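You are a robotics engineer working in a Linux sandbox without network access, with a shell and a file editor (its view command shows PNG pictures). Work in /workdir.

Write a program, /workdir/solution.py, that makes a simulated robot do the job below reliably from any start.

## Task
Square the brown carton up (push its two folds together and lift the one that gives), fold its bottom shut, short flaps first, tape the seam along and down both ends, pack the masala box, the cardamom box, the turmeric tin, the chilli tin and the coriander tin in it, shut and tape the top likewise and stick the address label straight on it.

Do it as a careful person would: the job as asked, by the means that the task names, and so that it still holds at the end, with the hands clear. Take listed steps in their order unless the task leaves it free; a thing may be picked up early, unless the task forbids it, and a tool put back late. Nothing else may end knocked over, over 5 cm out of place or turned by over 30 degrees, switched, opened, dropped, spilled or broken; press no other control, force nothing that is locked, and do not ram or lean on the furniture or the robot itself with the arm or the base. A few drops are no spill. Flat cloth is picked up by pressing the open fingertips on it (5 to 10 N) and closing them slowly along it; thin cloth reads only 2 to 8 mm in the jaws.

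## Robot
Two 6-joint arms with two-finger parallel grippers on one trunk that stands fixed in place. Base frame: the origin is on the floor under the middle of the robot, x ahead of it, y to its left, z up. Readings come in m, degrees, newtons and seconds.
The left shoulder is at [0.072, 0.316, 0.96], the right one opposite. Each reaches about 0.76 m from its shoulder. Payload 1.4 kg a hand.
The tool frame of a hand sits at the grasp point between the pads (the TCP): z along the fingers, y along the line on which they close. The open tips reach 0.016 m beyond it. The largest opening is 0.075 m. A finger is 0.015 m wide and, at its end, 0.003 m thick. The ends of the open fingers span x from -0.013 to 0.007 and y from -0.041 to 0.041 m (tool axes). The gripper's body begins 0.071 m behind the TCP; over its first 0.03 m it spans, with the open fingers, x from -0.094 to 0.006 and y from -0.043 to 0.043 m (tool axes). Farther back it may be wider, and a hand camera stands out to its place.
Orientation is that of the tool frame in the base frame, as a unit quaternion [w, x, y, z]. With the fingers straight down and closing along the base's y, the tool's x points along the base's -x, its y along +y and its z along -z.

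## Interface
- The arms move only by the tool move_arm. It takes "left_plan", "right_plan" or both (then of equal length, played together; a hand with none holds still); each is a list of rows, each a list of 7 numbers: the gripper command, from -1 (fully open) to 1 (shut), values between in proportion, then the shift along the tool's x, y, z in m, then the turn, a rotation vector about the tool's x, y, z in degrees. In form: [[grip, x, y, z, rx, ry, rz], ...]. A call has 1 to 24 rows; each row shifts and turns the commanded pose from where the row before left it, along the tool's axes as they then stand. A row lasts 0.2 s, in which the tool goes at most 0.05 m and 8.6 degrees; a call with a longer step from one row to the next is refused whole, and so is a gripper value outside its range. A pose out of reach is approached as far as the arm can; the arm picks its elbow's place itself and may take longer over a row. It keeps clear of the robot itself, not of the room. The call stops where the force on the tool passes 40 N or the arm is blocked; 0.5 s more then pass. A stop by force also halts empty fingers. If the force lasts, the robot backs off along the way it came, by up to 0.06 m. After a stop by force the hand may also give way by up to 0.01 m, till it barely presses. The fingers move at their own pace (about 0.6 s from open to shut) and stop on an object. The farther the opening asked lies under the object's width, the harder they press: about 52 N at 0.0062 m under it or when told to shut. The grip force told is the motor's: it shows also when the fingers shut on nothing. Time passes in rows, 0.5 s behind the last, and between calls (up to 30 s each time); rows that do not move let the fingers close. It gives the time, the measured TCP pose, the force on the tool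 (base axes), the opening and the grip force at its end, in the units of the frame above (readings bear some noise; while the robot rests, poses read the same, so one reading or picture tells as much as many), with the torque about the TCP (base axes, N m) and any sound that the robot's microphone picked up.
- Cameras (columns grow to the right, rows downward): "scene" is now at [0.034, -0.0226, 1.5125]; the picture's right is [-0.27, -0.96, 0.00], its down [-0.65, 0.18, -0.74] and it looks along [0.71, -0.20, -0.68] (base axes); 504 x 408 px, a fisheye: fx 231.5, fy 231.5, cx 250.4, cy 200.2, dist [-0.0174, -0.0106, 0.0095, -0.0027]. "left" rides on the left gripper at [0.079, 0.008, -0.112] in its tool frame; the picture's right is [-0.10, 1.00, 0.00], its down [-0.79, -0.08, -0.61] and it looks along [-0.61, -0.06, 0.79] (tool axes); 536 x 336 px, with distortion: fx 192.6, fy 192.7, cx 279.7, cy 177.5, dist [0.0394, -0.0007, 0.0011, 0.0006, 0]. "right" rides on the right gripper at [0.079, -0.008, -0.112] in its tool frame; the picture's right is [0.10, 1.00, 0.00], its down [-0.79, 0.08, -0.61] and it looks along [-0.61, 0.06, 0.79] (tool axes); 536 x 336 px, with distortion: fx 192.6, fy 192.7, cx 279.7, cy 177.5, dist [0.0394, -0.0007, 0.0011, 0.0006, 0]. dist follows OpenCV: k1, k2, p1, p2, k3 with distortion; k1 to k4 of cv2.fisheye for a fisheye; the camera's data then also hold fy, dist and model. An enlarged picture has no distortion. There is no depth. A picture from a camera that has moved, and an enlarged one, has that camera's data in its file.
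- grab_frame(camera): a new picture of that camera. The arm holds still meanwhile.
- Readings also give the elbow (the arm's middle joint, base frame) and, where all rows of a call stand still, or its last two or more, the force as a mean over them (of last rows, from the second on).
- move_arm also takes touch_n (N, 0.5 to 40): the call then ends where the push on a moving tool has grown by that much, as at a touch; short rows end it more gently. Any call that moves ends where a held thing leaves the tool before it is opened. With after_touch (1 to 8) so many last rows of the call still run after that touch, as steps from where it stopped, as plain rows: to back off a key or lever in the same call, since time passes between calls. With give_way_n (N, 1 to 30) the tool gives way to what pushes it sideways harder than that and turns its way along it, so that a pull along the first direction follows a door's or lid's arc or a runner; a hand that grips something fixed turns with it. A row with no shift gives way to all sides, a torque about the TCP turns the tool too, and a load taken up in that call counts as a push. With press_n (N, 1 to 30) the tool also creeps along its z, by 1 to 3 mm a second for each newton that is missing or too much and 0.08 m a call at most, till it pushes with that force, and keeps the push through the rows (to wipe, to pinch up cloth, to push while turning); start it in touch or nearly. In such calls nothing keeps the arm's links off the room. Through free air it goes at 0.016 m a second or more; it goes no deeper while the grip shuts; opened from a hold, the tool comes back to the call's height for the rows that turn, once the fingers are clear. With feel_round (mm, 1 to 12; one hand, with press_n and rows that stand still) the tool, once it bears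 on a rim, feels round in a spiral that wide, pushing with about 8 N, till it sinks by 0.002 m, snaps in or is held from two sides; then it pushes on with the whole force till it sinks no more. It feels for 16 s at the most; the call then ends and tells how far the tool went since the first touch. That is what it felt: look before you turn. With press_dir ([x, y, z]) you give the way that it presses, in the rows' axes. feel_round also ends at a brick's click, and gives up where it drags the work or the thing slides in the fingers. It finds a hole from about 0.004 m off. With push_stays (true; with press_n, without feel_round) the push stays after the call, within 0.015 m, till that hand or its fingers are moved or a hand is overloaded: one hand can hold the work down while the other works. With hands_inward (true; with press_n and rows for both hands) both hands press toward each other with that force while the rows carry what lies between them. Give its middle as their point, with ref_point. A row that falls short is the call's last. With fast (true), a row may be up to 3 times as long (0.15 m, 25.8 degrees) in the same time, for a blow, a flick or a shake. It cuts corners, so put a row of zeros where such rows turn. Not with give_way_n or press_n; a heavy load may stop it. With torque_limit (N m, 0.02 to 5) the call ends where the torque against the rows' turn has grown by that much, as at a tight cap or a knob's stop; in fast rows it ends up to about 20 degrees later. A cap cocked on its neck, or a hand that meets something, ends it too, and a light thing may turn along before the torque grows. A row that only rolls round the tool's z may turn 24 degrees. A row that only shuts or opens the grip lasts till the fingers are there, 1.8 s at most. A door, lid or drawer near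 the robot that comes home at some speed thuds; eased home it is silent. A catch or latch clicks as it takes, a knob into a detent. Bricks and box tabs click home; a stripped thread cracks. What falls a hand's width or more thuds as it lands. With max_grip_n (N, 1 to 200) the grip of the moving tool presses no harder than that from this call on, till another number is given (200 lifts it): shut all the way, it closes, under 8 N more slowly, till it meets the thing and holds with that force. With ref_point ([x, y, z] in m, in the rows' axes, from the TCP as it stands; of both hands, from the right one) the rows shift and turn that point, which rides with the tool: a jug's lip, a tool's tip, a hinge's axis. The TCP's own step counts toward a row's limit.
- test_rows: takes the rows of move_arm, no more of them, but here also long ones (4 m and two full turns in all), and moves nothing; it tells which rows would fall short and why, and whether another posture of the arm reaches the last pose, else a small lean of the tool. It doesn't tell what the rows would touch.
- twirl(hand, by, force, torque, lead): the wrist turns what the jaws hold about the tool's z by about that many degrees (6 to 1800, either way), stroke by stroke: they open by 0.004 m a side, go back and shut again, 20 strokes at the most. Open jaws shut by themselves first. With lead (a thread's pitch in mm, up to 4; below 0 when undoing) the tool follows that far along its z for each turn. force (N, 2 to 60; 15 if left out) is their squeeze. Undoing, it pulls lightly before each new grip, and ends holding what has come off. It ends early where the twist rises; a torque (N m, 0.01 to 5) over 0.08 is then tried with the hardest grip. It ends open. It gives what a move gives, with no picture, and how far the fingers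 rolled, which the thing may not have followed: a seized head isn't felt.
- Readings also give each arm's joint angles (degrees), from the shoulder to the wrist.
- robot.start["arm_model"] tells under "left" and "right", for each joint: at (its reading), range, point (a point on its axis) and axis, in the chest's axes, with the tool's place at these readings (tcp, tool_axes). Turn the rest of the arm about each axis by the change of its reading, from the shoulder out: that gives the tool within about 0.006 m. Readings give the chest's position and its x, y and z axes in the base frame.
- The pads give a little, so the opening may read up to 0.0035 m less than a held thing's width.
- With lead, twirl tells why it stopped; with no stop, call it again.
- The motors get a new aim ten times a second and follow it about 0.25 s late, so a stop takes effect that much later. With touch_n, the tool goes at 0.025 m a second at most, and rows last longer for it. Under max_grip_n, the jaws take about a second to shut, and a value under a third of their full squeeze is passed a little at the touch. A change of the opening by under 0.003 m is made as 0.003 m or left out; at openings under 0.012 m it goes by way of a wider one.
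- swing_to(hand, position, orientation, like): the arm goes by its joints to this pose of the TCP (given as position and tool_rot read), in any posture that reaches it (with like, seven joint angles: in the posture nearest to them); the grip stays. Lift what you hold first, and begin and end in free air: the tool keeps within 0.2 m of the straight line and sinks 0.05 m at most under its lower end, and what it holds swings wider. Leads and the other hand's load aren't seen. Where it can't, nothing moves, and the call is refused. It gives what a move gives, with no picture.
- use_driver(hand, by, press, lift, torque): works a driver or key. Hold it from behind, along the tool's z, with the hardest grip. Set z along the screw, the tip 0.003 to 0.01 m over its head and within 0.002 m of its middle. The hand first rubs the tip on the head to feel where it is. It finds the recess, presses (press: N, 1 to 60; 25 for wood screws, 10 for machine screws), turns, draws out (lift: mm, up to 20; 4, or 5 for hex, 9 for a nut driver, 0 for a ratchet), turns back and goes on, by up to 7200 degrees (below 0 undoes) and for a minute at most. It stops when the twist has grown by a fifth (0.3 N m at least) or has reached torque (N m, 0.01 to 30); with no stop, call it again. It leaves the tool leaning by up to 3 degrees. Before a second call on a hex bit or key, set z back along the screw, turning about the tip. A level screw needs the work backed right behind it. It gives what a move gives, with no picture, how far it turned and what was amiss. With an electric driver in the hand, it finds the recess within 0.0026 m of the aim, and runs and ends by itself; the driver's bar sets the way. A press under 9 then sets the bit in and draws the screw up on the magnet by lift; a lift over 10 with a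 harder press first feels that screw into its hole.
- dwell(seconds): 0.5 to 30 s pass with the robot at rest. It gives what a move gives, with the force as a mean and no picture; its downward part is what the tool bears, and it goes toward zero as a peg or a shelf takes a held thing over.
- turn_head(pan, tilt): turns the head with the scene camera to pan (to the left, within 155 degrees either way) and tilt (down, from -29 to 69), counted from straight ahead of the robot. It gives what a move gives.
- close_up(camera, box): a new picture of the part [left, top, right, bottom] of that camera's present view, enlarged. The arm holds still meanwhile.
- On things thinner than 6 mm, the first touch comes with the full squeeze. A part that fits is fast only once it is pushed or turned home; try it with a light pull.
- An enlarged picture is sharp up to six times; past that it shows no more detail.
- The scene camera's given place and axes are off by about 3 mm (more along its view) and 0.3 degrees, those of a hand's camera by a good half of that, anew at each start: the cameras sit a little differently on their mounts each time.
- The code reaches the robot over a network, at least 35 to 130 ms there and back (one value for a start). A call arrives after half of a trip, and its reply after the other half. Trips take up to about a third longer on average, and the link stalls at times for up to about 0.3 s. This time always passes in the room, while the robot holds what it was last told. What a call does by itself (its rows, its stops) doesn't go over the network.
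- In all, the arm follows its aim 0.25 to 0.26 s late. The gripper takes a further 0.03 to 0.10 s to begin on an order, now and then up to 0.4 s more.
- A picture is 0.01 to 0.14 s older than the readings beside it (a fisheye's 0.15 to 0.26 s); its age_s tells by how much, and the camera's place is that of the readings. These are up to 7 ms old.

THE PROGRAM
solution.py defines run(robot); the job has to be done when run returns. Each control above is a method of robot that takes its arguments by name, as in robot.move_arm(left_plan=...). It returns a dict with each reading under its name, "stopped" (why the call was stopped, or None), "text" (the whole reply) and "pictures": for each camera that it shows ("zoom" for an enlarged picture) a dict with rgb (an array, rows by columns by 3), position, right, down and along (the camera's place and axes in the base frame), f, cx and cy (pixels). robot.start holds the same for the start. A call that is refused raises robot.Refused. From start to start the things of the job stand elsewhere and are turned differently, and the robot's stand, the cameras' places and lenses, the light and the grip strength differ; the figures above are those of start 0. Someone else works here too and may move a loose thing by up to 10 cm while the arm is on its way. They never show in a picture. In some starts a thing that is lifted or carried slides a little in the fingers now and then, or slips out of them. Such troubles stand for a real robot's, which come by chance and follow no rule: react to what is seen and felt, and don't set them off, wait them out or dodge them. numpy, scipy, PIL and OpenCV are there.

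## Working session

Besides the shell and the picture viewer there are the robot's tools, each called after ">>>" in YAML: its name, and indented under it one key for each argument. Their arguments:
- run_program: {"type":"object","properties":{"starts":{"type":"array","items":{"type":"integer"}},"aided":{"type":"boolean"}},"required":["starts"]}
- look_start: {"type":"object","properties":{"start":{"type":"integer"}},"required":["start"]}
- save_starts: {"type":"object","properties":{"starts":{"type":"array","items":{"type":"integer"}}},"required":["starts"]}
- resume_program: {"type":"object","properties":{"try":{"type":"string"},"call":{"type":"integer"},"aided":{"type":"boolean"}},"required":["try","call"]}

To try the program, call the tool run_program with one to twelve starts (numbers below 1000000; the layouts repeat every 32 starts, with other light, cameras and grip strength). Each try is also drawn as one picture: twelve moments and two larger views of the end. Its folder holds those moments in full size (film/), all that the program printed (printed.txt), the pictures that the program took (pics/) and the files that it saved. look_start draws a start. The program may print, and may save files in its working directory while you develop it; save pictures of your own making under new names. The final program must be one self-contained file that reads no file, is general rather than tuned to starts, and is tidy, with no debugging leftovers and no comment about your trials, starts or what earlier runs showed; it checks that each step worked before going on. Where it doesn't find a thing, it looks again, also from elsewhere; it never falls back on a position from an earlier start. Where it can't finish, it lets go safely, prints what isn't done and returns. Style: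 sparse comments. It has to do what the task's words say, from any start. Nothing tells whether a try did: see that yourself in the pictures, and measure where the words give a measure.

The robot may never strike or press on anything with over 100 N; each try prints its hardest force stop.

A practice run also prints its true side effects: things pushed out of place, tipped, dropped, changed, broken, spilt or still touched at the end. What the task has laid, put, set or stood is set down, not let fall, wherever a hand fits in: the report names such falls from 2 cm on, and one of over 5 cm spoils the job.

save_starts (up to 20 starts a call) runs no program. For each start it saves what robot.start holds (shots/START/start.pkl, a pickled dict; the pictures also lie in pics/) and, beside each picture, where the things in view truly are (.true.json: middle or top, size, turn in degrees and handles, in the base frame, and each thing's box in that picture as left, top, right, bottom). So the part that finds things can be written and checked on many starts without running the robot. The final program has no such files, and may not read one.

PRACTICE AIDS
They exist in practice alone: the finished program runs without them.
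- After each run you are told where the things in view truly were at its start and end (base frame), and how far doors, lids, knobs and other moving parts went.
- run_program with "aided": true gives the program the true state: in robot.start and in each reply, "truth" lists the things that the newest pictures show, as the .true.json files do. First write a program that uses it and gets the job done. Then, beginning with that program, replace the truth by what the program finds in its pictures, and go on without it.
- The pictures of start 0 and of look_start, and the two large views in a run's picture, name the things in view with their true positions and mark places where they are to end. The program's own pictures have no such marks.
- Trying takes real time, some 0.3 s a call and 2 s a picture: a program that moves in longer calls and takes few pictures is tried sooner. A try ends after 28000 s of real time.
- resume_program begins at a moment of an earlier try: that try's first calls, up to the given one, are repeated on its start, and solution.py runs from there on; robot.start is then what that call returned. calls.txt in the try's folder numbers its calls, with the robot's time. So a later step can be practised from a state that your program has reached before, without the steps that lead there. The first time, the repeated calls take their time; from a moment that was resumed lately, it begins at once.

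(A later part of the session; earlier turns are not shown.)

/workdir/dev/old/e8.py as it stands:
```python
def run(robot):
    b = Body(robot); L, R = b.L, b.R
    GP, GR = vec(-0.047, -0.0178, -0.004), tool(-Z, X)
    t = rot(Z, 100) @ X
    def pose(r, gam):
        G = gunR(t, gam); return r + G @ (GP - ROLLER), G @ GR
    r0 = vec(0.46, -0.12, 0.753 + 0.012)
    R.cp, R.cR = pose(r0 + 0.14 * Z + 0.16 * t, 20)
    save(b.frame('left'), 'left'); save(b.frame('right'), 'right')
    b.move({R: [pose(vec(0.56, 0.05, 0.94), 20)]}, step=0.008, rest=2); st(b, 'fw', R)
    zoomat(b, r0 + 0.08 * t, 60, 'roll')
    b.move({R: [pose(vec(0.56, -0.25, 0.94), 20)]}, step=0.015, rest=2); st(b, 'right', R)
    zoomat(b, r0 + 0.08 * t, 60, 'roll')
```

```bash
cd /workdir; ls; ls dev | head -150; wc -l dev/base.py dev/see.py dev/job.py dev/main.py; cat dev/mkfinal.sh; cat dev/upto; cat dev/mk.sh; cat dev/main.py
```

```text
__pycache__
dev
lg
lg1
mont.py
pics
runs
shots
sm
solution.py
start0
base.py
cardmove.py
cards.pkl
dbg.py
e1.py
e2.py
e3.py
e4.py
e5.py
e6.py
e7.py
e8.py
e9.py
ed.py
fake.py
job.py
lay.py
main.py
mk.sh
mkfinal.sh
off.py
offjob.py
offsee.py
old
see.py
t24.py
t25.py
t26.py
t27.py
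t28.py
t29.py
t30.py
t31.py
t32.py
t33.py
t34.py
t35.py
t36.py
t37.py
t38.py
t39.py
t40.py
t41.py
t42.py
t43.py
t44.py
t45.py
t46.py
t47.py
t48.py
t49.py
t50.py
t51.py
t52.py
t53.py
t54.py
t55.py
t56.py
t57.py
t58.py
t59.py
t60.py
t61.py
t62.py
t63.py
t64.py
t65.py
t66.py
t67.py
t70.py
t71.py
t72.py
t73.py
tapes.py
upto
   407 dev/base.py
   442 dev/see.py
  1636 dev/job.py
    21 dev/main.py
  2506 total
#!/bin/bash
cd /workdir/dev; cat base.py see.py job.py main.py | grep -v '#D$' > ${1:-/workdir/solution.py}; python3 -m py_compile ${1:-/workdir/solution.py}; python3 -m pyflakes ${1:-/workdir/solution.py} 2>/dev/null; wc ${1:-/workdir/solution.py}
#!/bin/bash
# usage: upto STAGE [tags to look at]
cd /workdir/dev; echo "LAST = '$1'; PEEK = '$2'.split()" > /tmp/last.py; ./mk.sh e1.py /tmp/last.py
#!/bin/bash
cd /workdir/dev; cat base.py see.py job.py dbg.py "$@" > /workdir/solution.py; python3 -m py_compile /workdir/solution.py; python3 -m pyflakes /workdir/solution.py 2>/dev/null


def run(robot):
    job = Job(robot)
    steps = [('square the carton up', (job.survey, job.square, job.park_gun, job.stand_tube)),
             ('fold its bottom shut', (job.crease_flaps, job.shut_short, job.shut_bottom)),
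             ('tape the bottom', (job.tape_seam,)),
             ('pack the goods', (job.turn_over, job.spread_flaps, job.pack)),
             ('fold the top shut', (job.shut_top,)),
             ('tape the top', (job.tape_seam,)),
             ('put the tape gun back', (job.return_gun,)),
             ('stick the label on', (job.turn_box, job.take_label, job.stick_label))]
    while steps:
        try:
            for part in steps[0][1]:
                part()
        except Exception as trouble:
            print(f'Stopped: {trouble}. Not done: {", ".join(name for name, _ in steps)}.')
            return job.give_up()
        steps.pop(0)
    print('The carton is packed, taped and labelled.')
```

```bash
cd /workdir/dev; cat e9.py; cat e8.py; ls /workdir/runs | tail -30
```

```text
def run(robot):
    b = Job(robot); b.robot = Counted(robot); b.survey()
    L = b.L
    name = min((n for n in GOODS if b.grasp(n, range(0, 60, 8))), key=lambda n: ('box' not in n, b.goods[n][0]))
    b.pick(name, b.grasp(name, range(0, 60, 8)))
    b.look(L.p, 60)
    rng = np.random.default_rng(1); out = []
    while len(out) < 45:
        p = rng.uniform((0.25, -0.05, 0.88), (0.6, 0.45, 1.05))
        Q = yawed(heading(p - L.chain.base)) @ rot(Y, -rng.uniform(-15, 95)) @ rot(X, rng.uniform(-60, 60)) @ yawed(rng.uniform(-105, 105)) @ down()
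        q, m = L.chain.ik(p, Q)
        if m < 10 or b.room(L, q, 0.05, ignore=('trunk',))[0] < 0.05: continue
        try: b.travel({L: (p, Q)}, rest=1)
        except Upset: break
        t = thing(b, name)
        out.append((L.q, L.p, L.R, p, Q, t))
    pickle.dump((robot.start['arm_model'], robot.start['chest position'], out), open('cal.pkl', 'wb'))
def run(robot):
    b = Job(robot); resume(b)
    play = b.play; n = [0]
    def spy(*a, **k):
        r = play(*a, **k); n[0] += 1
        if n[0] <= 4: b.glance(b.L, b.whole.blue); b.glance(b.R, b.whole.blue)
        return r
    b.play = spy
    b.attempt(b.roll_over)
109_start109
110_start104
111_start109
112_start104
113_start104
114_start105
115_start105
116_start105
117_start109
118_start109
119_start109
120_start109
121_start109
122_start110
122_start111
122_start112
122_start113
122_start114
122_start138
123_start114
124_start113
125_start113
126_start113
127_start113
128_start113
129_start106
129_start110
129_start111
129_start113
129_start114
```

```bash
cd /workdir/dev; cat base.py
```

```text
from contextlib import suppress
from functools import lru_cache, partial

import numpy as np
import cv2
from scipy.spatial.transform import Rotation as Rot
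from scipy.optimize import least_squares

TABLE = 0.74
X, Y, Z = np.eye(3)
SWEEP = np.array([1.0, 1.0, 0.8, 0.5, 0.5, 0.3])
STIFFNESS = np.array([350.0, 350.0, 350.0, 10.0, 11.0, 10.0])
FIXTURES = ('other arm', 'upper arm', 'trunk', 'table', 'wall', 'card', 'unseen')


def vec(*a):
    return np.array(a, float)


def unit(v):
    v = np.asarray(v, float)
    return v / np.linalg.norm(v)


def rot(axis, deg):
    return Rot.from_rotvec(unit(axis) * np.radians(deg)).as_matrix()


def turn_between(Ra, Rb):
    return Rot.from_matrix(Ra.T @ Rb).as_rotvec(degrees=True)


def tool(z, x):
    """Tool frame with the fingers along z and the camera on the side of x."""
    z = unit(z)
    x = unit(np.asarray(x, float) - z * np.dot(x, z))
    return np.column_stack([x, np.cross(z, x), z])


def down(yaw=0.0):
    return rot(Z, yaw) @ tool(-Z, -X)


def wrap(a, period=360.0):
    return (a + period / 2) % period - period / 2


def heading(v):
    return np.degrees(np.arctan2(v[1], v[0]))


def sincos(deg):
    return np.sin(np.radians(deg)), np.cos(np.radians(deg))


def yawed(deg):
    s, c = sincos(deg)
    return np.array([[c, -s, 0], [s, c, 0], [0, 0, 1.0]])


def lifted(p, z):
    return vec(p[0], p[1], z)


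class Chain:
    def __init__(self, model, chest, side):
        used = [0, 1, 3, 4, 5, 6]
        self.side = side
        self.at = np.radians(np.array(model['at'])[used])
        self.limits = np.radians(np.array(model['range'])[used])
        self.points = np.array(model['point'])[used] + chest
        self.axes = np.array([unit(a) for a in np.array(model['axis'])[used]])
        self.cross = [np.cross(np.eye(3), a) for a in self.axes]
        self.tcp = np.array(model['tcp']) + chest
        self.R = Rot.from_matrix(np.array(model['tool_axes']).T).as_matrix()
        self.level = [v[0] for v in self.fk(np.radians([[0, 0, 90, 0, 90, 0]]))]
        self.base = lifted(self.level[2][0], 0)

    def fk(self, Q):
        """Tool positions and orientations, and the joints' points and axes, for rows of joint angles."""
        R, t, P, A = np.tile(np.eye(3), (len(Q), 1, 1)), np.zeros((len(Q), 3)), [], []
        for i in range(6):
            P.append(R @ self.points[i] + t)
            A.append(R @ self.axes[i])
            a, K = (Q[:, i] - self.at[i])[:, None, None], self.cross[i]
            R = R @ (np.eye(3) + np.sin(a) * K + (1 - np.cos(a)) * (K @ K))
            t = P[-1] - R @ self.points[i]
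        return R @ self.tcp + t, R @ self.R, np.stack(P, 1), np.stack(A, 1)

    def ik(self, p, R):
        """Joint angles for one or many poses, and their margin in degrees to the limits (below 0: out of reach)."""
        tcp, flat, (_, shoulder, elbow, knuckle, wrist, _), _ = self.level
        wrist, fore, upper = lifted(wrist, knuckle[2]), knuckle - elbow, elbow[2] - shoulder[2]
        M = R @ flat.T
        w = p + M @ (wrist - tcp) - self.base
        swing = np.arctan2(w[..., 1], w[..., 0])
        c, s = np.cos(swing), np.sin(swing)
        aside = M[..., 1, :] * c[..., None] - M[..., 0, :] * s[..., None]
        pitch = np.arctan2(-M[..., 2, 0], M[..., 0, 0] * c + M[..., 1, 0] * s)
        link, long = wrist[0] - knuckle[0], np.hypot(fore[0], fore[2])
        out = np.hypot(w[..., 0], w[..., 1]) - link * np.cos(pitch) - shoulder[0] + self.base[0]
        up = w[..., 2] + link * np.sin(pitch) - shoulder[2]
        bend = np.arccos(np.clip((out ** 2 + up ** 2 - upper ** 2 - long ** 2) / (2 * upper * long), -1, 1))
        q2 = np.arctan2(out, up) - np.arctan2(long * np.sin(bend), upper + long * np.cos(bend))
        q3 = bend + np.arctan2(fore[2], fore[0])
        q = np.stack([-self.side * swing, q2, q3, pitch - q2 - q3 + np.pi / 2, np.pi / 2 + self.side * np.arcsin(np.clip(aside[..., 0], -1, 1)),
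                      self.side * np.arctan2(aside[..., 2], aside[..., 1])], -1)
        margin = np.minimum(q - self.limits[:, 0], self.limits[:, 1] - q).min(-1)
        return q, np.degrees(np.minimum(margin, 0.5 * bend - 0.12))


class Arm:
    def __init__(self, name, start):
        self.name = name
        self.side = 1 if name == 'left' else -1
        self.chain = Chain(start['arm_model'][name], np.array(start['chest position']), self.side)
        self.let_go()
        self.read(start)
        self.resync()
        self.grip = 1.0 if self.squeeze > 5 else opening(self.gap)

    def read(self, r):
        n = self.name
        w, x, y, z = r[n + '_tool_rot']
        self.p = np.array(r[n + '_position'])
        self.R = Rot.from_quat([x, y, z, w]).as_matrix()
        self.q = np.radians(np.array(r[n + '_joint angles'])[[0, 1, 3, 4, 5, 6]])
        self.force = np.array(r.get(n + '_mean force', r[n + '_contact_force']))
        self.torque = np.array(r[n + '_wrist_torque'])
        self.gap = r[n + '_finger_gap']
        self.squeeze = r[n + '_gripper_force']

    @property
    def tip(self):
        return self.p + 0.016 * self.R[:, 2]

    def let_go(self):
        self.load, self.put_back = np.zeros((0, 4)), None

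    def resync(self):
        self.cp, self.cR = self.sent = self.p, self.R
        self.trim, self.twist = np.zeros(3), np.eye(3)

    def balls(self, Q, gap, loaded=True):
        """Centres and radii of balls that cover arm, hand and load, for rows of joint angles."""
        p, R, P, A = self.chain.fk(np.atleast_2d(Q))
        hand = np.vstack([hand_spheres(gap), self.load[:None if loaded else 0]])
        joints = (p + R @ vec(-0.044, 0, -0.185), P[:, 3], P[:, 2], P[:, 1])
        links = [np.linspace(a, b, n, axis=1) for a, b, n in zip(joints, joints[1:], (3, 7, 7))]
        motor = joints[0] + 0.062 * self.side * A[:, 4]
        centres = np.concatenate([p[:, None] + hand[:, :3] @ R.transpose(0, 2, 1), motor[:, None], *links], axis=1)
        return centres, np.r_[hand[:, 3], np.full(18, 0.038)]

    def loaded(self, p, R, *pushes):
        """The command under which the soft arm rests at p, R while it exerts each (force, at point)."""
        q = self.chain.ik(p, R)[0][None]
        p0, _, P, A = (v[0] for v in self.chain.fk(q))
        tau = sum(np.cross(A, at - P) @ force for force, at in pushes)
        p1, R1, _, _ = self.chain.fk(q + tau / STIFFNESS)
        return p + p1[0] - p0, R1[0]

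    def margin(self, p, R):
        return self.chain.ik(p, R)[1]

    def leant(self, p, R, margin=5):
        """R with the fingers leant outward as far as the arm needs to reach p."""
        leans = Rot.from_rotvec(np.arange(0, 60, 1.5)[:, None] * unit(np.cross(p - self.chain.base, Z)), degrees=True).as_matrix() @ R
        return leans[np.argmax(self.margin(p, leans) > margin)]


def opening(gap):
    return float(np.clip(1 - 2 * gap / 0.075, -1, 1))


def subdivided(ways, step, turn):
    """Ways of equal length, filled in so that no row of any of them shifts or turns too far."""
    full = [[way[0]] for way in ways]
    for k in range(1, len(ways[0])):
        legs = [(way[k][0] - way[k - 1][0], turn_between(way[k - 1][1], way[k][1])) for way in ways]
        n = max(1, *(int(np.ceil(max(np.linalg.norm(d) / step, np.linalg.norm(r) / turn) - 1e-6)) for d, r in legs))
        for rows, way, (d, r) in zip(full, ways, legs):
            (p, R, _), grip = way[k - 1], way[k][2]
            rows += [(p + d * s, R @ Rot.from_rotvec(r * s, degrees=True).as_matrix(), grip) for s in np.arange(1, n + 1) / n]
    return full


def filled(corners, step):
    return np.vstack([np.linspace(a, b, 2 + int(np.abs(b - a).max() / step)) for a, b in zip(corners, corners[1:])])


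class Upset(Exception):
    """A step went wrong in a way that another try may mend."""


class Body:
    def __init__(self, robot):
        self.robot = robot
        self.L, self.R = Arm('left', robot.start), Arm('right', robot.start)
        self.last = robot.start
        self.heard = []
        self.blocks = {'table': [(vec(0.7, 0, TABLE - 0.1), np.eye(3), vec(1.0, 2.0, 0.2))],
                       'trunk': [(vec(-0.03, 0, 1.1), np.eye(3), vec(0.1, 0.12, 1.0)), (vec(0.04, 0, 0.875), np.eye(3), vec(0.244, 0.836, 0.04))]}
        self.dice = np.random.default_rng(0)

    def take(self, r):
        if 'left_position' in r:
            self.L.read(r)
            self.R.read(r)
            self.last = r
            self.heard += str(r.get('heard', '')).split(', ')
        return r

    def move(self, paths, step=0.035, turn=7.5, rest=0, strict=True, **options):
        """Plays waypoints (position, orientation, grip) of one or both arms in step. Tells why it stopped, if it did."""
        wanted, ways = {}, []
        for a, way in paths.items():
            wanted[a] = (a.cp, a.cR, a.grip)
            ways.append([(*a.sent, a.grip)])
            for k in range(max(len(w) for w in paths.values())):
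                p, R, g = (old if new is None else new for old, new in zip(wanted[a], (*way[min(k, len(way) - 1)], None, None)))
                wanted[a] = (p, a.leant(p, R, 0), g)
                ways[-1].append((p + a.trim, a.twist @ wanted[a][1], g))
        ways = [[way[0]] + [(p, a.leant(p, R, 0), g) for p, R, g in way[1:]] for a, way in zip(paths, subdivided(ways, step, turn))]
        ways = dict(zip(paths, subdivided(ways, 0.049, 8.5)))
        rows = {a: [[float(v) for v in (g, *(R0.T @ (p - p0)), *turn_between(R0, R))] for (p0, R0, _), (p, R, g) in zip(way, way[1:])]
                + [[float(way[-1][2])] + [0.0] * 6] * rest for a, way in ways.items()}
        total = len(next(iter(rows.values())))
        size = int(np.ceil(total / np.ceil(total / 24)))
        for i in range(0, total, size):
            r = self.take(self.robot.move_arm(**{a.name + '_plan': rows[a][i:i + size] for a in paths}, **options))
            why = r['stopped'] or next((k for k in r if 'out of reach' in k), None)
            if why:
                for a in paths:
                    a.resync()
                    a.grip = rows[a][i][0]
                lost = [a for a in (self.L, self.R) if 'left the tool' in why and a.name + ' hand' in why and len(a.load)]
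                for a in lost:
                    a.let_go()
                if strict or lost:
                    raise Upset(why)
                return why
        for a in paths:
            a.cp, a.cR, a.grip = np.array(wanted[a][0]), np.array(wanted[a][1]), wanted[a][2]
            a.sent = ways[a][-1][:2]
        return None

    def settle(self, *arms, pose=None, within=0.002):
        """Trims the commands till the soft arms read the wanted poses."""
        for _ in range(3):
            off = {a: pose or (a.cp, a.cR) for a in arms}
            off = {a: (p, R) for a, (p, R) in off.items()
                   if np.linalg.norm(p - a.p) > within or np.linalg.norm(turn_between(a.R, R)) > 1.2}
            if not off:
                return
            for a, (p, R) in off.items():
                a.trim = a.trim + p - a.p
                a.twist = a.twist @ R @ a.R.T
            self.move({a: [(None,)] for a in off}, rest=1)

    def feel(self, poses, way, start=0.008, most=0.014):
        """Moves the hands in small steps along way till each bears on something. Tells how far beyond its pose that is."""
        self.move({a: [(p - start * way, *more)] for a, (p, *more) in poses.items()}, step=0.014)
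        going = list(poses)
        for depth in np.arange(0.005 - start, most + 0.003, 0.005):
            before = {a: a.p for a in going}
            self.move({a: [(poses[a][0] + depth * way,)] for a in going}, rest=1)
            going = [a for a in going if (a.p - before[a]) @ way > 0.0022]
            if not going:
                break
        return {a: (a.p - poses[a][0]) @ way for a in poses}

    def other(self, arm):
        return self.R if arm is self.L else self.L

    def rooms(self, arm, Q, gap):
        """How far the arm stays from each thing and from the robot itself, for rows of joint angles."""
        (c, r), other = arm.balls(Q, gap), self.other(arm)
        return {'other arm': apart(c, r, *other.balls(other.q, other.gap)), 'upper arm': apart(c[:, :-17], r[:-17], c[:, -5:], r[-5:]),
                **{name: np.min([(outside(c, *k) - r).min(1) for k in blocks], axis=0) for name, blocks in self.blocks.items()}}

    def room(self, arm, Q, gap, ignore=()):
        return np.min([room for name, room in self.rooms(arm, Q, gap).items() if name not in ignore], axis=0)

    def route(self, arm, goal, gap):
        """Joint corners of a short way to the goal. It gives loose things a wide berth and comes at them head on."""
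        ends = np.array([arm.q, goal])
        tight, (tips, hands, _, _) = self.rooms(arm, ends, gap), arm.chain.fk(ends)
        berths = [(name, *((0.026, 0.2) if name in FIXTURES else (0.042, 0.5))) for name in tight]

        def rated(way):
            Q = filled(way, 0.07)
            near, rooms = np.linalg.norm(arm.chain.fk(Q)[0][:, None] - tips, axis=2), self.rooms(arm, Q, gap)
            lack = sum(max((np.minimum(wide, (tight[name] - 0.004 + slope * near).min(1)) - rooms[name]).max(), 0) for name, wide, slope in berths)
            return 400 * lack + np.linalg.norm(np.diff(way, axis=0) * SWEEP, axis=1).sum(), lack, way

        def best_of(vias, *others):
            return min((*others, *(rated(np.array([ends[0], *np.clip(v, low, high), ends[1]])) for v in vias)), key=lambda r: r[0])

        if not rated(ends)[1]:
            return ends
        low, high = (arm.chain.limits + vec(0.12, -0.12)).T
        best = best_of(ends - np.radians([0, a, e, 0, 0, 0]) for a in (0, 10, 25) for e in (0, 15, 30))
        for k in (1, 0):
            offs = tips[k] + np.array([d * unit(way) for d in (0.05, 0.1) for way in (Z, -hands[k][:, 2], 1.01 * Z - hands[k][:, 2])])
            q, margin = arm.chain.ik(offs, np.array([arm.leant(p, hands[k]) for p in offs]))
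            best = best_of(((best[2][1], v) if k else (v, best[2][2]) for v in (ends[k], *q[margin > 0])), best)
        for k in range(260):
            if k >= 20 and best[1] < 0.00003 * k:
                break
            moved = self.dice.choice([[1, 0], [0, 1], [1, 1]])[:, None] * self.dice.normal(0, self.dice.choice([0.05, 0.15, 0.4]), 6)
            best = best_of([best[2][1:3] + moved], best)
        self.lack = best[1], k  #D
        return best[2]

    def paced(self, arm, way, gap, step):
        """Poses along the way, a row apart, and closer together where room is scarce."""
        Q = filled(way, 0.025)
        p, R, _, _ = arm.chain.fk(Q)
        pace = np.clip(0.6 * self.room(arm, Q[1:], gap, ignore=('trunk', 'upper arm')), min(step, 0.018), step)
        turns = Rot.from_matrix(R[:-1].transpose(0, 2, 1) @ R[1:]).magnitude()
        rows = np.r_[0, np.cumsum(np.maximum(np.linalg.norm(np.diff(p, axis=0), axis=1), 0.31 * turns) / pace)]
        picked = np.linspace(0, rows[-1], 2 + int(rows[-1]))[1:]
        return list(zip(*arm.chain.fk(np.array([np.interp(picked, rows, q) for q in Q.T]).T)[:2]))

    def travel(self, goals, step=0.045, **options):
        """Takes arms through free air to poses (position, orientation and grip, if that changes)."""
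        for a, (p, R, *grip) in goals.items():
            R = a.leant(p, R, 0)
            gap = max(a.gap, 0.0375 * (1 - grip[0])) if grip else a.gap
            for last in (False, True):
                poses = self.paced(a, self.route(a, a.chain.ik(p, R)[0], gap), gap, min(step, 0.033) if len(a.load) else step)
                a.trim, a.twist = np.zeros(3), np.eye(3)
                why = self.move({a: [(*w, *grip) for w in (*poses[:-1], (p, R))]}, 0.048, 8.45, strict=last, **options)
                if not why:
                    break
                if 'out of reach' not in why:
                    raise Upset(why)

    def go(self, arm, p=None, R=None, grip=None, **options):
        return self.move({arm: [(p, R, grip)]}, **options)

    def play(self, *way, **options):
        return self.move({a: [poses[a] for poses in way] for a in way[0]}, **options)


class View:
    def __init__(self, pic):
        self.rgb = np.asarray(pic['rgb'])
        self.o = np.array(pic['position'], float)
        self.R = Rot.from_matrix(np.column_stack([pic['right'], pic['down'], pic['along']])).as_matrix()
        self.K = np.array([[pic['f'], 0, pic['cx']], [0, pic.get('fy', pic['f']), pic['cy']], [0, 0, 1.0]])
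        self.fisheye = pic.get('model') == 'fisheye'
        self.dist = np.array(pic.get('dist', np.zeros(5)), float)

    def project(self, points):
        c = (np.asarray(points, float) - self.o) @ self.R
        flat = c.reshape(-1, 3)
        k = self.dist
        if self.fisheye:
            r = np.hypot(flat[:, 0], flat[:, 1]) + 1e-12
            t = np.arctan2(r, flat[:, 2])
            s = t * (1 + k[0] * t ** 2 + k[1] * t ** 4 + k[2] * t ** 6 + k[3] * t ** 8) / r
            u, v = flat[:, 0] * s, flat[:, 1] * s
        else:
            x, y = (flat[:, :2] / np.maximum(flat[:, 2:], 1e-3)).T
            r2 = np.minimum(x * x + y * y, 9.0)
            s = 1 + k[0] * r2 + k[1] * r2 ** 2
            u = x * s + 2 * k[2] * x * y + k[3] * (r2 + 2 * x * x)
            v = y * s + k[2] * (r2 + 2 * y * y) + 2 * k[3] * x * y
        uv = np.stack([u * self.K[0, 0] + self.K[0, 2], v * self.K[1, 1] + self.K[1, 2]], -1)
        return uv.reshape(c.shape[:-1] + (2,))

    def rays(self, uv):
        uv = np.asarray(uv, float)
        undo = cv2.fisheye.undistortPoints if self.fisheye else cv2.undistortPoints
        n = undo(uv.reshape(-1, 1, 2), self.K, self.dist).reshape(-1, 2)
        return (np.c_[n, np.ones(len(n))] @ self.R.T).reshape(uv.shape[:-1] + (3,))

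    def on_plane(self, uv, z):
        d = self.rays(uv)
        return self.o + d * (z - self.o[2]) / d[..., 2:]


@lru_cache(64)
def hand_spheres(gap):
    """Rows of x, y, z, radius in the tool frame."""
    s = []
    for z, thick in ((0.013, 0.003), (0.004, 0.006), (-0.008, 0.009), (-0.022, 0.013), (-0.038, 0.019), (-0.055, 0.026)):
        r, back = thick / 2, -0.005 - 1.26 * (0.015 - z)
        for x in np.linspace(0.006 - r, back + r, 2 + int(-back / 0.015)):
            s += [(x, side * (gap / 2 + r), z, r) for side in (-1, 1)]
    s += [(x, y, -0.083, 0.012) for x in np.linspace(-0.085, -0.006, 6) for y in np.linspace(-0.035, 0.035, 5)]
    s += [(-0.044, 0, z, 0.032) for z in (-0.115, -0.14, -0.165)]
    s += [(0.08, 0, -0.125, 0.019), (0.055, 0, -0.13, 0.013), (0.03, 0, -0.13, 0.013), (0.005, 0, -0.13, 0.013)]
    return np.array(s)


def apart(centres, radii, others, sizes):
    """The least gap between two sets of balls, for each row."""
    d = (centres ** 2).sum(2)[:, :, None] + (others ** 2).sum(2)[:, None] - 2 * centres @ others.transpose(0, 2, 1)
    return (np.sqrt(np.maximum(d, 0)) - radii[:, None] - sizes).min((1, 2))


def outside(points, middle, axes, size):
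    """Signed distance of points from a block."""
    d = np.abs((points - middle) @ axes) - np.asarray(size) / 2
    return np.linalg.norm(np.maximum(d, 0), axis=-1) + np.minimum(d.max(-1), 0)
```

```bash
cd /workdir/dev; grep -n "^class \|    def " job.py | awk -F'[:(]' '{printf "%s:%s; ", $1, $2}' | sed 's/    def //g'; echo; cat dbg.py; cat e1.py
```

```text
3:class Failed; 10:class Box; 13:__init__; 18:at; 21:local; 24:block; 49:class Bench; 52:__init__; 57:rest; 63:get_clear; 72:set_down_here; 80:back_off; 98:persist; 111:attempt; 120:until; 128:without_arms; 134:look; 142:glance; 148:on_table; 152:note_card; 156:survey; 177:search; 188:note; 191:see_goods; 194:    find; 204:note_gun; 208:see_gun; 209:    find; 218:see_feeder; 224:see_flat; 234:class Handler; 237:best_pose; 249:grasp; 263:pick; 283:put; 291:lay; 298:set_aside; 321:clear; 338:class Squarer; 341:flat_goal; 350:flat_zones; 356:slide_flat; 367:        tip; 370:        press; 383:see_tube; 390:backstop; 396:lift_fold; 402:    push; 406:    arc; 427:overbend; 432:    hook; 454:square; 507:class Gunner; 510:gun_room; 517:parking; 529:take_gun; 543:take_fallen_gun; 553:lift_gun; 566:in_hand; 569:hold_gun; 572:gun_slid; 582:on_gun; 585:lay_gun; 597:leave_gun; 606:let_tip; 614:ease; 620:can_hold; 631:set_gun_tilted; 644:overturn_gun; 655:draw_gun; 660:    press; 673:right_gun; 680:flip_gun; 684:    lay; 703:move_gun; 718:free_place; 723:gun_at; 728:bring_gun; 732:park_gun; 749:class Folder; 752:see_box; 762:restore; 770:on_box; 773:box_at; 776:note_box; 781:stands; 783:    find; 798:take_flap; 810:stand_up; 812:    room; 823:set_down; 835:raise_tube; 842:stand_tube; 852:fetch_box; 854:    flaps; 859:    lean; 873:shear_back; 879:    holds; 899:true_tube; 909:crease; 914:    hold; 938:creased; 947:crease_flaps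; 953:flap_pose; 972:bar_pose; 977:reach_flaps; 986:sweep; 990:rise; 993:fold_short; 1002:press_home; 1011:press_long; 1021:nip; 1025:    straddle; 1042:fold_long; 1049:tuck_short; 1061:shut_short; 1070:shut_bottom; 1078:into_reach; 1081:shut_top; 1087:raise_long; 1096:fold_long_over; 1119:pinch_way; 1126:steer_box; 1134:    out; 1137:    tip; 1142:    pinch; 1154:place_box; 1164:make_room; 1170:clamp; 1178:roll_over; 1185:    rolled; 1206:note_upended; 1209:stand_upright; 1215:posture; 1229:turn_over; 1239:spread; 1249:spread_flaps; 1261:class Taper; 1264:gun_pose; 1270:roll; 1277:hover; 1281:sight_roller; 1302:check_grip; 1306:pin; 1318:unpin; 1321:is_shut; 1327:hold_shut; 1340:start_tape; 1359:land_roller; 1370:press_on; 1376:end_tape; 1399:card_room; 1402:has_room_to_tape; 1406:place_to_tape; 1410:lay_tape; 1429:taped; 1437:tape_seam; 1445:class Packer; 1446:free_slot; 1460:sight_held; 1471:pack_one; 1496:packed; 1503:pack; 1520:class Job; 1521:return_gun; 1524:turn_box; 1527:pinch_label; 1545:peel_label; 1563:take_label; 1566:label_hold; 1569:aim_label; 1589:dab; 1594:press_label; 1602:lay_label; 1616:see_label; 1626:stick_label; 1633:give_up; 

# ---- development helpers ----
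from PIL import Image
import pickle, time, glob, copy, sys
np.set_printoptions(precision=4, suppress=True, linewidth=200)
NPIC = [0]
def shot(b, v, reply=None):
    NPIC[0] += 1
    f = sys._getframe(2); names = []
    while f and len(names) < 1:
        if f.f_code.co_name not in ('search', 'find', '<lambda>', 'look', 'glance'): names.append(f.f_code.co_name)
        f = f.f_back
    name = 'p%03d_%s' % (NPIC[0], names[0])
    Image.fromarray(v.rgb).save(name + '.png')
    if reply and reply.get('truth'): b.last['truth'] = reply['truth']
    d = {k: getattr(v, k) for k in ('o', 'R', 'K', 'fisheye', 'dist', 'blue')}
    d.update(truth=reply and reply.get('truth'), q=(b.L.q, b.R.q), gap=(b.L.gap, b.R.gap), free=np.packbits(v.free > 0))
    pickle.dump(d, open(name + '.pkl', 'wb'))
PEEK = ()
def st(b, tag, *arms):
    if tag in PEEK: b.look((arms or (b.R,))[0].p - 0.05 * Z, 85)
    for a in arms or (b.L, b.R):
        print('  ', tag, a.name[0], 't%.0f' % b.last['t'], mm(a.p), 'e', mm(a.p - a.cp), 'F', mm(a.force / 1000), 'gap %.1f' % (1000 * a.gap))
def tr(b, *keys):
    out = []
    for t in b.last.get('truth') or []:
        n = t['name'].replace('brown carton ', '')
        if 'now' in t and 'now' in keys and not (abs(t['now']) < 2.5 or 'wall' in n and abs(t['now'] - 90) < 3.5): out.append('%s=%.0f' % (''.join(w[0] for w in n.split()), t['now']))
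        elif t['name'] in keys: out.append('%s %s/%.0f/%s' % (n, mm(t.get('centre', t.get('top'))), t.get('yaw'), t.get('tilt')))
    if out: print('   T:', ' '.join(sorted(out)))
def thing(b, name):
    for t in b.last.get('truth') or []:
        if t['name'] == name: return t
def err(b, name, pose):
    t = thing(b, name if name not in ('flat', 'tube', 'box') else 'brown carton'); more = ''
    if not t: return print('seen', name, np.round(pose, 3)) if 'gun' not in name else None
    c, yaw = np.array(t['centre']), t['yaw']
    if name in ('flat', 'tube'):
        yaw += 90; c = c - 0.075 * yawed(yaw) @ Y
        w = thing(b, 'brown carton left wall') or thing(b, 'brown carton right wall'); more = w and w['now']
    if name == 'address label': yaw += 90
    if name == 'box':
        d = min((s * 0.0765 * yawed(yaw - pose[3]) @ Y for s in (1, -1)), key=lambda d: np.linalg.norm((c + d)[:2] - pose[:2])); c = c + d; more = t['tilt']
    e = (1000 * (pose[:2] - c[:2])).round()
    if name not in ('box', 'tube', 'flat'):
        if np.abs(e).max() < 5.5 and ('tin' in name or abs(wrap(pose[2] - yaw, 180)) < 6): return
    print('seen', name, mm(pose[:2]), mm(pose[2:] / 1000), 'err', mm(e / 1000), round(wrap(pose[2] - yaw, 180), 1), more)
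def truebox(b):
    t = thing(b, 'brown carton')
    if not t: return b.box
    c = np.array(t['centre']); k = min((t['yaw'], t['yaw'] + 180), key=lambda a: abs(wrap(a - b.box.yaw)))
    n = yawed(k - 90) @ X
    c = min((c + s * 0.0765 * n for s in (1, -1)), key=lambda p: np.linalg.norm((p - b.box.c)[:2]))
    return Box(*c[:2], k, b.box.c[2])
def gunerr(b):
    g = thing(b, 'red tape gun')
    if not g: return ''
    c, h = np.array(g['centre']), np.array(g['handles'][0])
    ec, eh = c - b.on_gun(vec(0, 0, 0.029)), h - b.on_gun(vec(-0.0927, -0.0178, 0.029))
    e = ec + 1.5 * (ec - eh)
    return 'err ' + mm(b.box.local(b.box.c + e)) + ' true ' + mm(truebox(b).local(b.on_gun(ROLLER) + e))
def gunseen(b):
    t = thing(b, 'red tape gun'); p, G = gun_frame(b.gun)
    if t:
        e = (p + G @ (0, 0, 0.029) - t['centre'], p + G @ (-0.0927, -0.0178, 0.029) - t['handles'][0])
        if np.abs(e).max() > 0.006 or len(b.gun) > 3: print('seen gun', b.gun.round(3), 'err', mm(e[0]), mm(e[1]), 'tilt', t.get('tilt'), round(np.degrees(np.arccos(G[2, 2]))))
def mm(v): return ','.join('%d' % round(1000 * x) for x in v)
def intrue(b, name, s, w):
    t = thing(b, name)
    if t: print('   inside', name, mm(truebox(b).local(np.array(t['centre'])) - (s, w, -0.077)), round(wrap(t['yaw'] - b.box.yaw, 180)), t.get('tilt'))
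_take = Body.take
_KNOWN = ('stopped', 'text', 'truth', 'pictures', 'chest', 'head pan', '_position', '_tool_rot', '_contact_force', '_mean force', '_wrist_torque', '_finger_gap', '_gripper_force', '_joint angles', '_elbow', 'joints allow', 'stops so far')
def _logtake(self, r):
    for k in r:
        if k != 't' and not any(s in k for s in _KNOWN) and not (k == 'heard' and set(r[k].split(', ')) == {'rip'}): print('   [t=%s] %s: %s' % (r.get('t'), k, r[k]))
    if r.get('stopped'): print('   [t=%s] STOP %s' % (r.get('t'), r['stopped'].split(';')[0].split('(the read')[0]))
    return _take(self, r)
Body.take = _logtake
_route = Body.route
def _logroute(self, arm, goal, gap, **k):
    self.lack = 0, 0
    way = _route(self, arm, goal, gap, **k)
    if self.lack[0] > 0.007: print('   LACK route', arm.name, mm(self.lack[:1]), sys._getframe(2).f_code.co_name)
    Q = np.vstack([np.linspace(a, b, 2 + int(np.abs(b - a).max() / 0.07)) for a, b in zip(way, way[1:])])
    r = self.room(arm, Q, gap)
    if r.min() < min(r[0], r[-1], 0.015) - 0.006 or r[-1] < -0.004: print('   TIGHT route', arm.name, r[[0, r.argmin(), -1]].round(3), sys._getframe(2).f_code.co_name)
    return way
Body.route = _logroute
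class Counted:
    def __init__(self, robot): self.__dict__.update(real=robot, n=0)
    def __getattr__(self, k):
        v = getattr(self.real, k)
        if k in ('start', 'Refused'): return v
        def call(*a, **kw):
            self.n += 1
            return v(*a, **kw)
        return call
def _key(b): return np.r_[b.last['t'] * 0.002, b.L.p, b.R.p]
def mark(b, name):
    b.go(b.R)
    d = {k: v for k, v in b.__dict__.items() if k not in ('robot', 'L', 'R', 'last', 'whole', 'box', 'picture')}
    d['whole'] = {k: getattr(b.whole, k) for k in ('o', 'R', 'K', 'fisheye', 'dist', 'blue', 'rgb')}
    if getattr(b, 'box', None): d['box'] = (*b.box.c[:2], b.box.yaw, b.box.c[2])
    arms = [{k: getattr(x, k) for k in ('cp', 'cR', 'sent', 'trim', 'twist', 'grip', 'load')} for x in (b.L, b.R)]
    pickle.dump((_key(b), name, d, arms, b.robot.n), open('mark_%03d_%s.pkl' % (b.robot.n, name), 'wb'))
    print('== %s @%d t=%.0f cpu=%.0f' % (name, b.robot.n, b.last['t'], time.process_time()))
def resume(b):
    b.robot = Counted(b.robot)
    if b.last['t'] < 0.5: return None
    best = min(((np.abs(m[0] - _key(b)).sum(), i, m) for i, m in enumerate(pickle.load(open(f, 'rb')) for f in sorted(glob.glob('/workdir/runs/*/mark_*.pkl'))[::-1][:500])), key=lambda k: (round(k[0], 3), k[1]))
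    _, name, d, arms, b.robot.n = best[2]
    w = Picture.__new__(Picture); w.__dict__.update(d['whole']); d['whole'] = w
    if 'box' in d: d['box'] = Box(*d['box'])
    d['blocks']['trunk'] = b.blocks['trunk']
    if 'box' in d and d['box'].c[2] < 0.87: d['box'].c[2] = RIM
    b.__dict__.update(d); b.note_card(*b.card)
    for x, s in zip((b.L, b.R), arms): x.__dict__.update(s)
    print('resumed after', name, round(best[0], 4))
    if name in ('crease_flaps', 'shut_short', 'spread_flaps'):
        b.see_box(b.box.c[2], tuple(b.flaps)); b.true_tube(tuple(b.flaps))
    return name
import builtins
LOG = open('log.txt', 'w')
def print(*a, **k):
    builtins.print(*a, file=LOG, flush=True)
def stages(b, names, last=None):
    done = resume(b)
    for name in names[names.index(done) + 1 if done else 0:]:
        try: getattr(b, name.rstrip('0123456789'))()
        except (Failed, Upset) as e:
            builtins.print('FAILED', name, e); print('FAILED', name, e); b.look(vec(0.42, 0, 0.8), 110); tr(b, 'now', 'brown carton'); return
        mark(b, name)
        if name == last: return
ALL = ['survey', 'square', 'park_gun', 'stand_tube', 'crease_flaps', 'shut_short', 'shut_bottom', 'tape_seam', 'turn_over', 'spread_flaps', 'pack', 'shut_top', 'tape_seam2', 'return_gun', 'turn_box', 'take_label', 'stick_label']
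def run(robot):
    stages(Job(robot), ALL, LAST)
```

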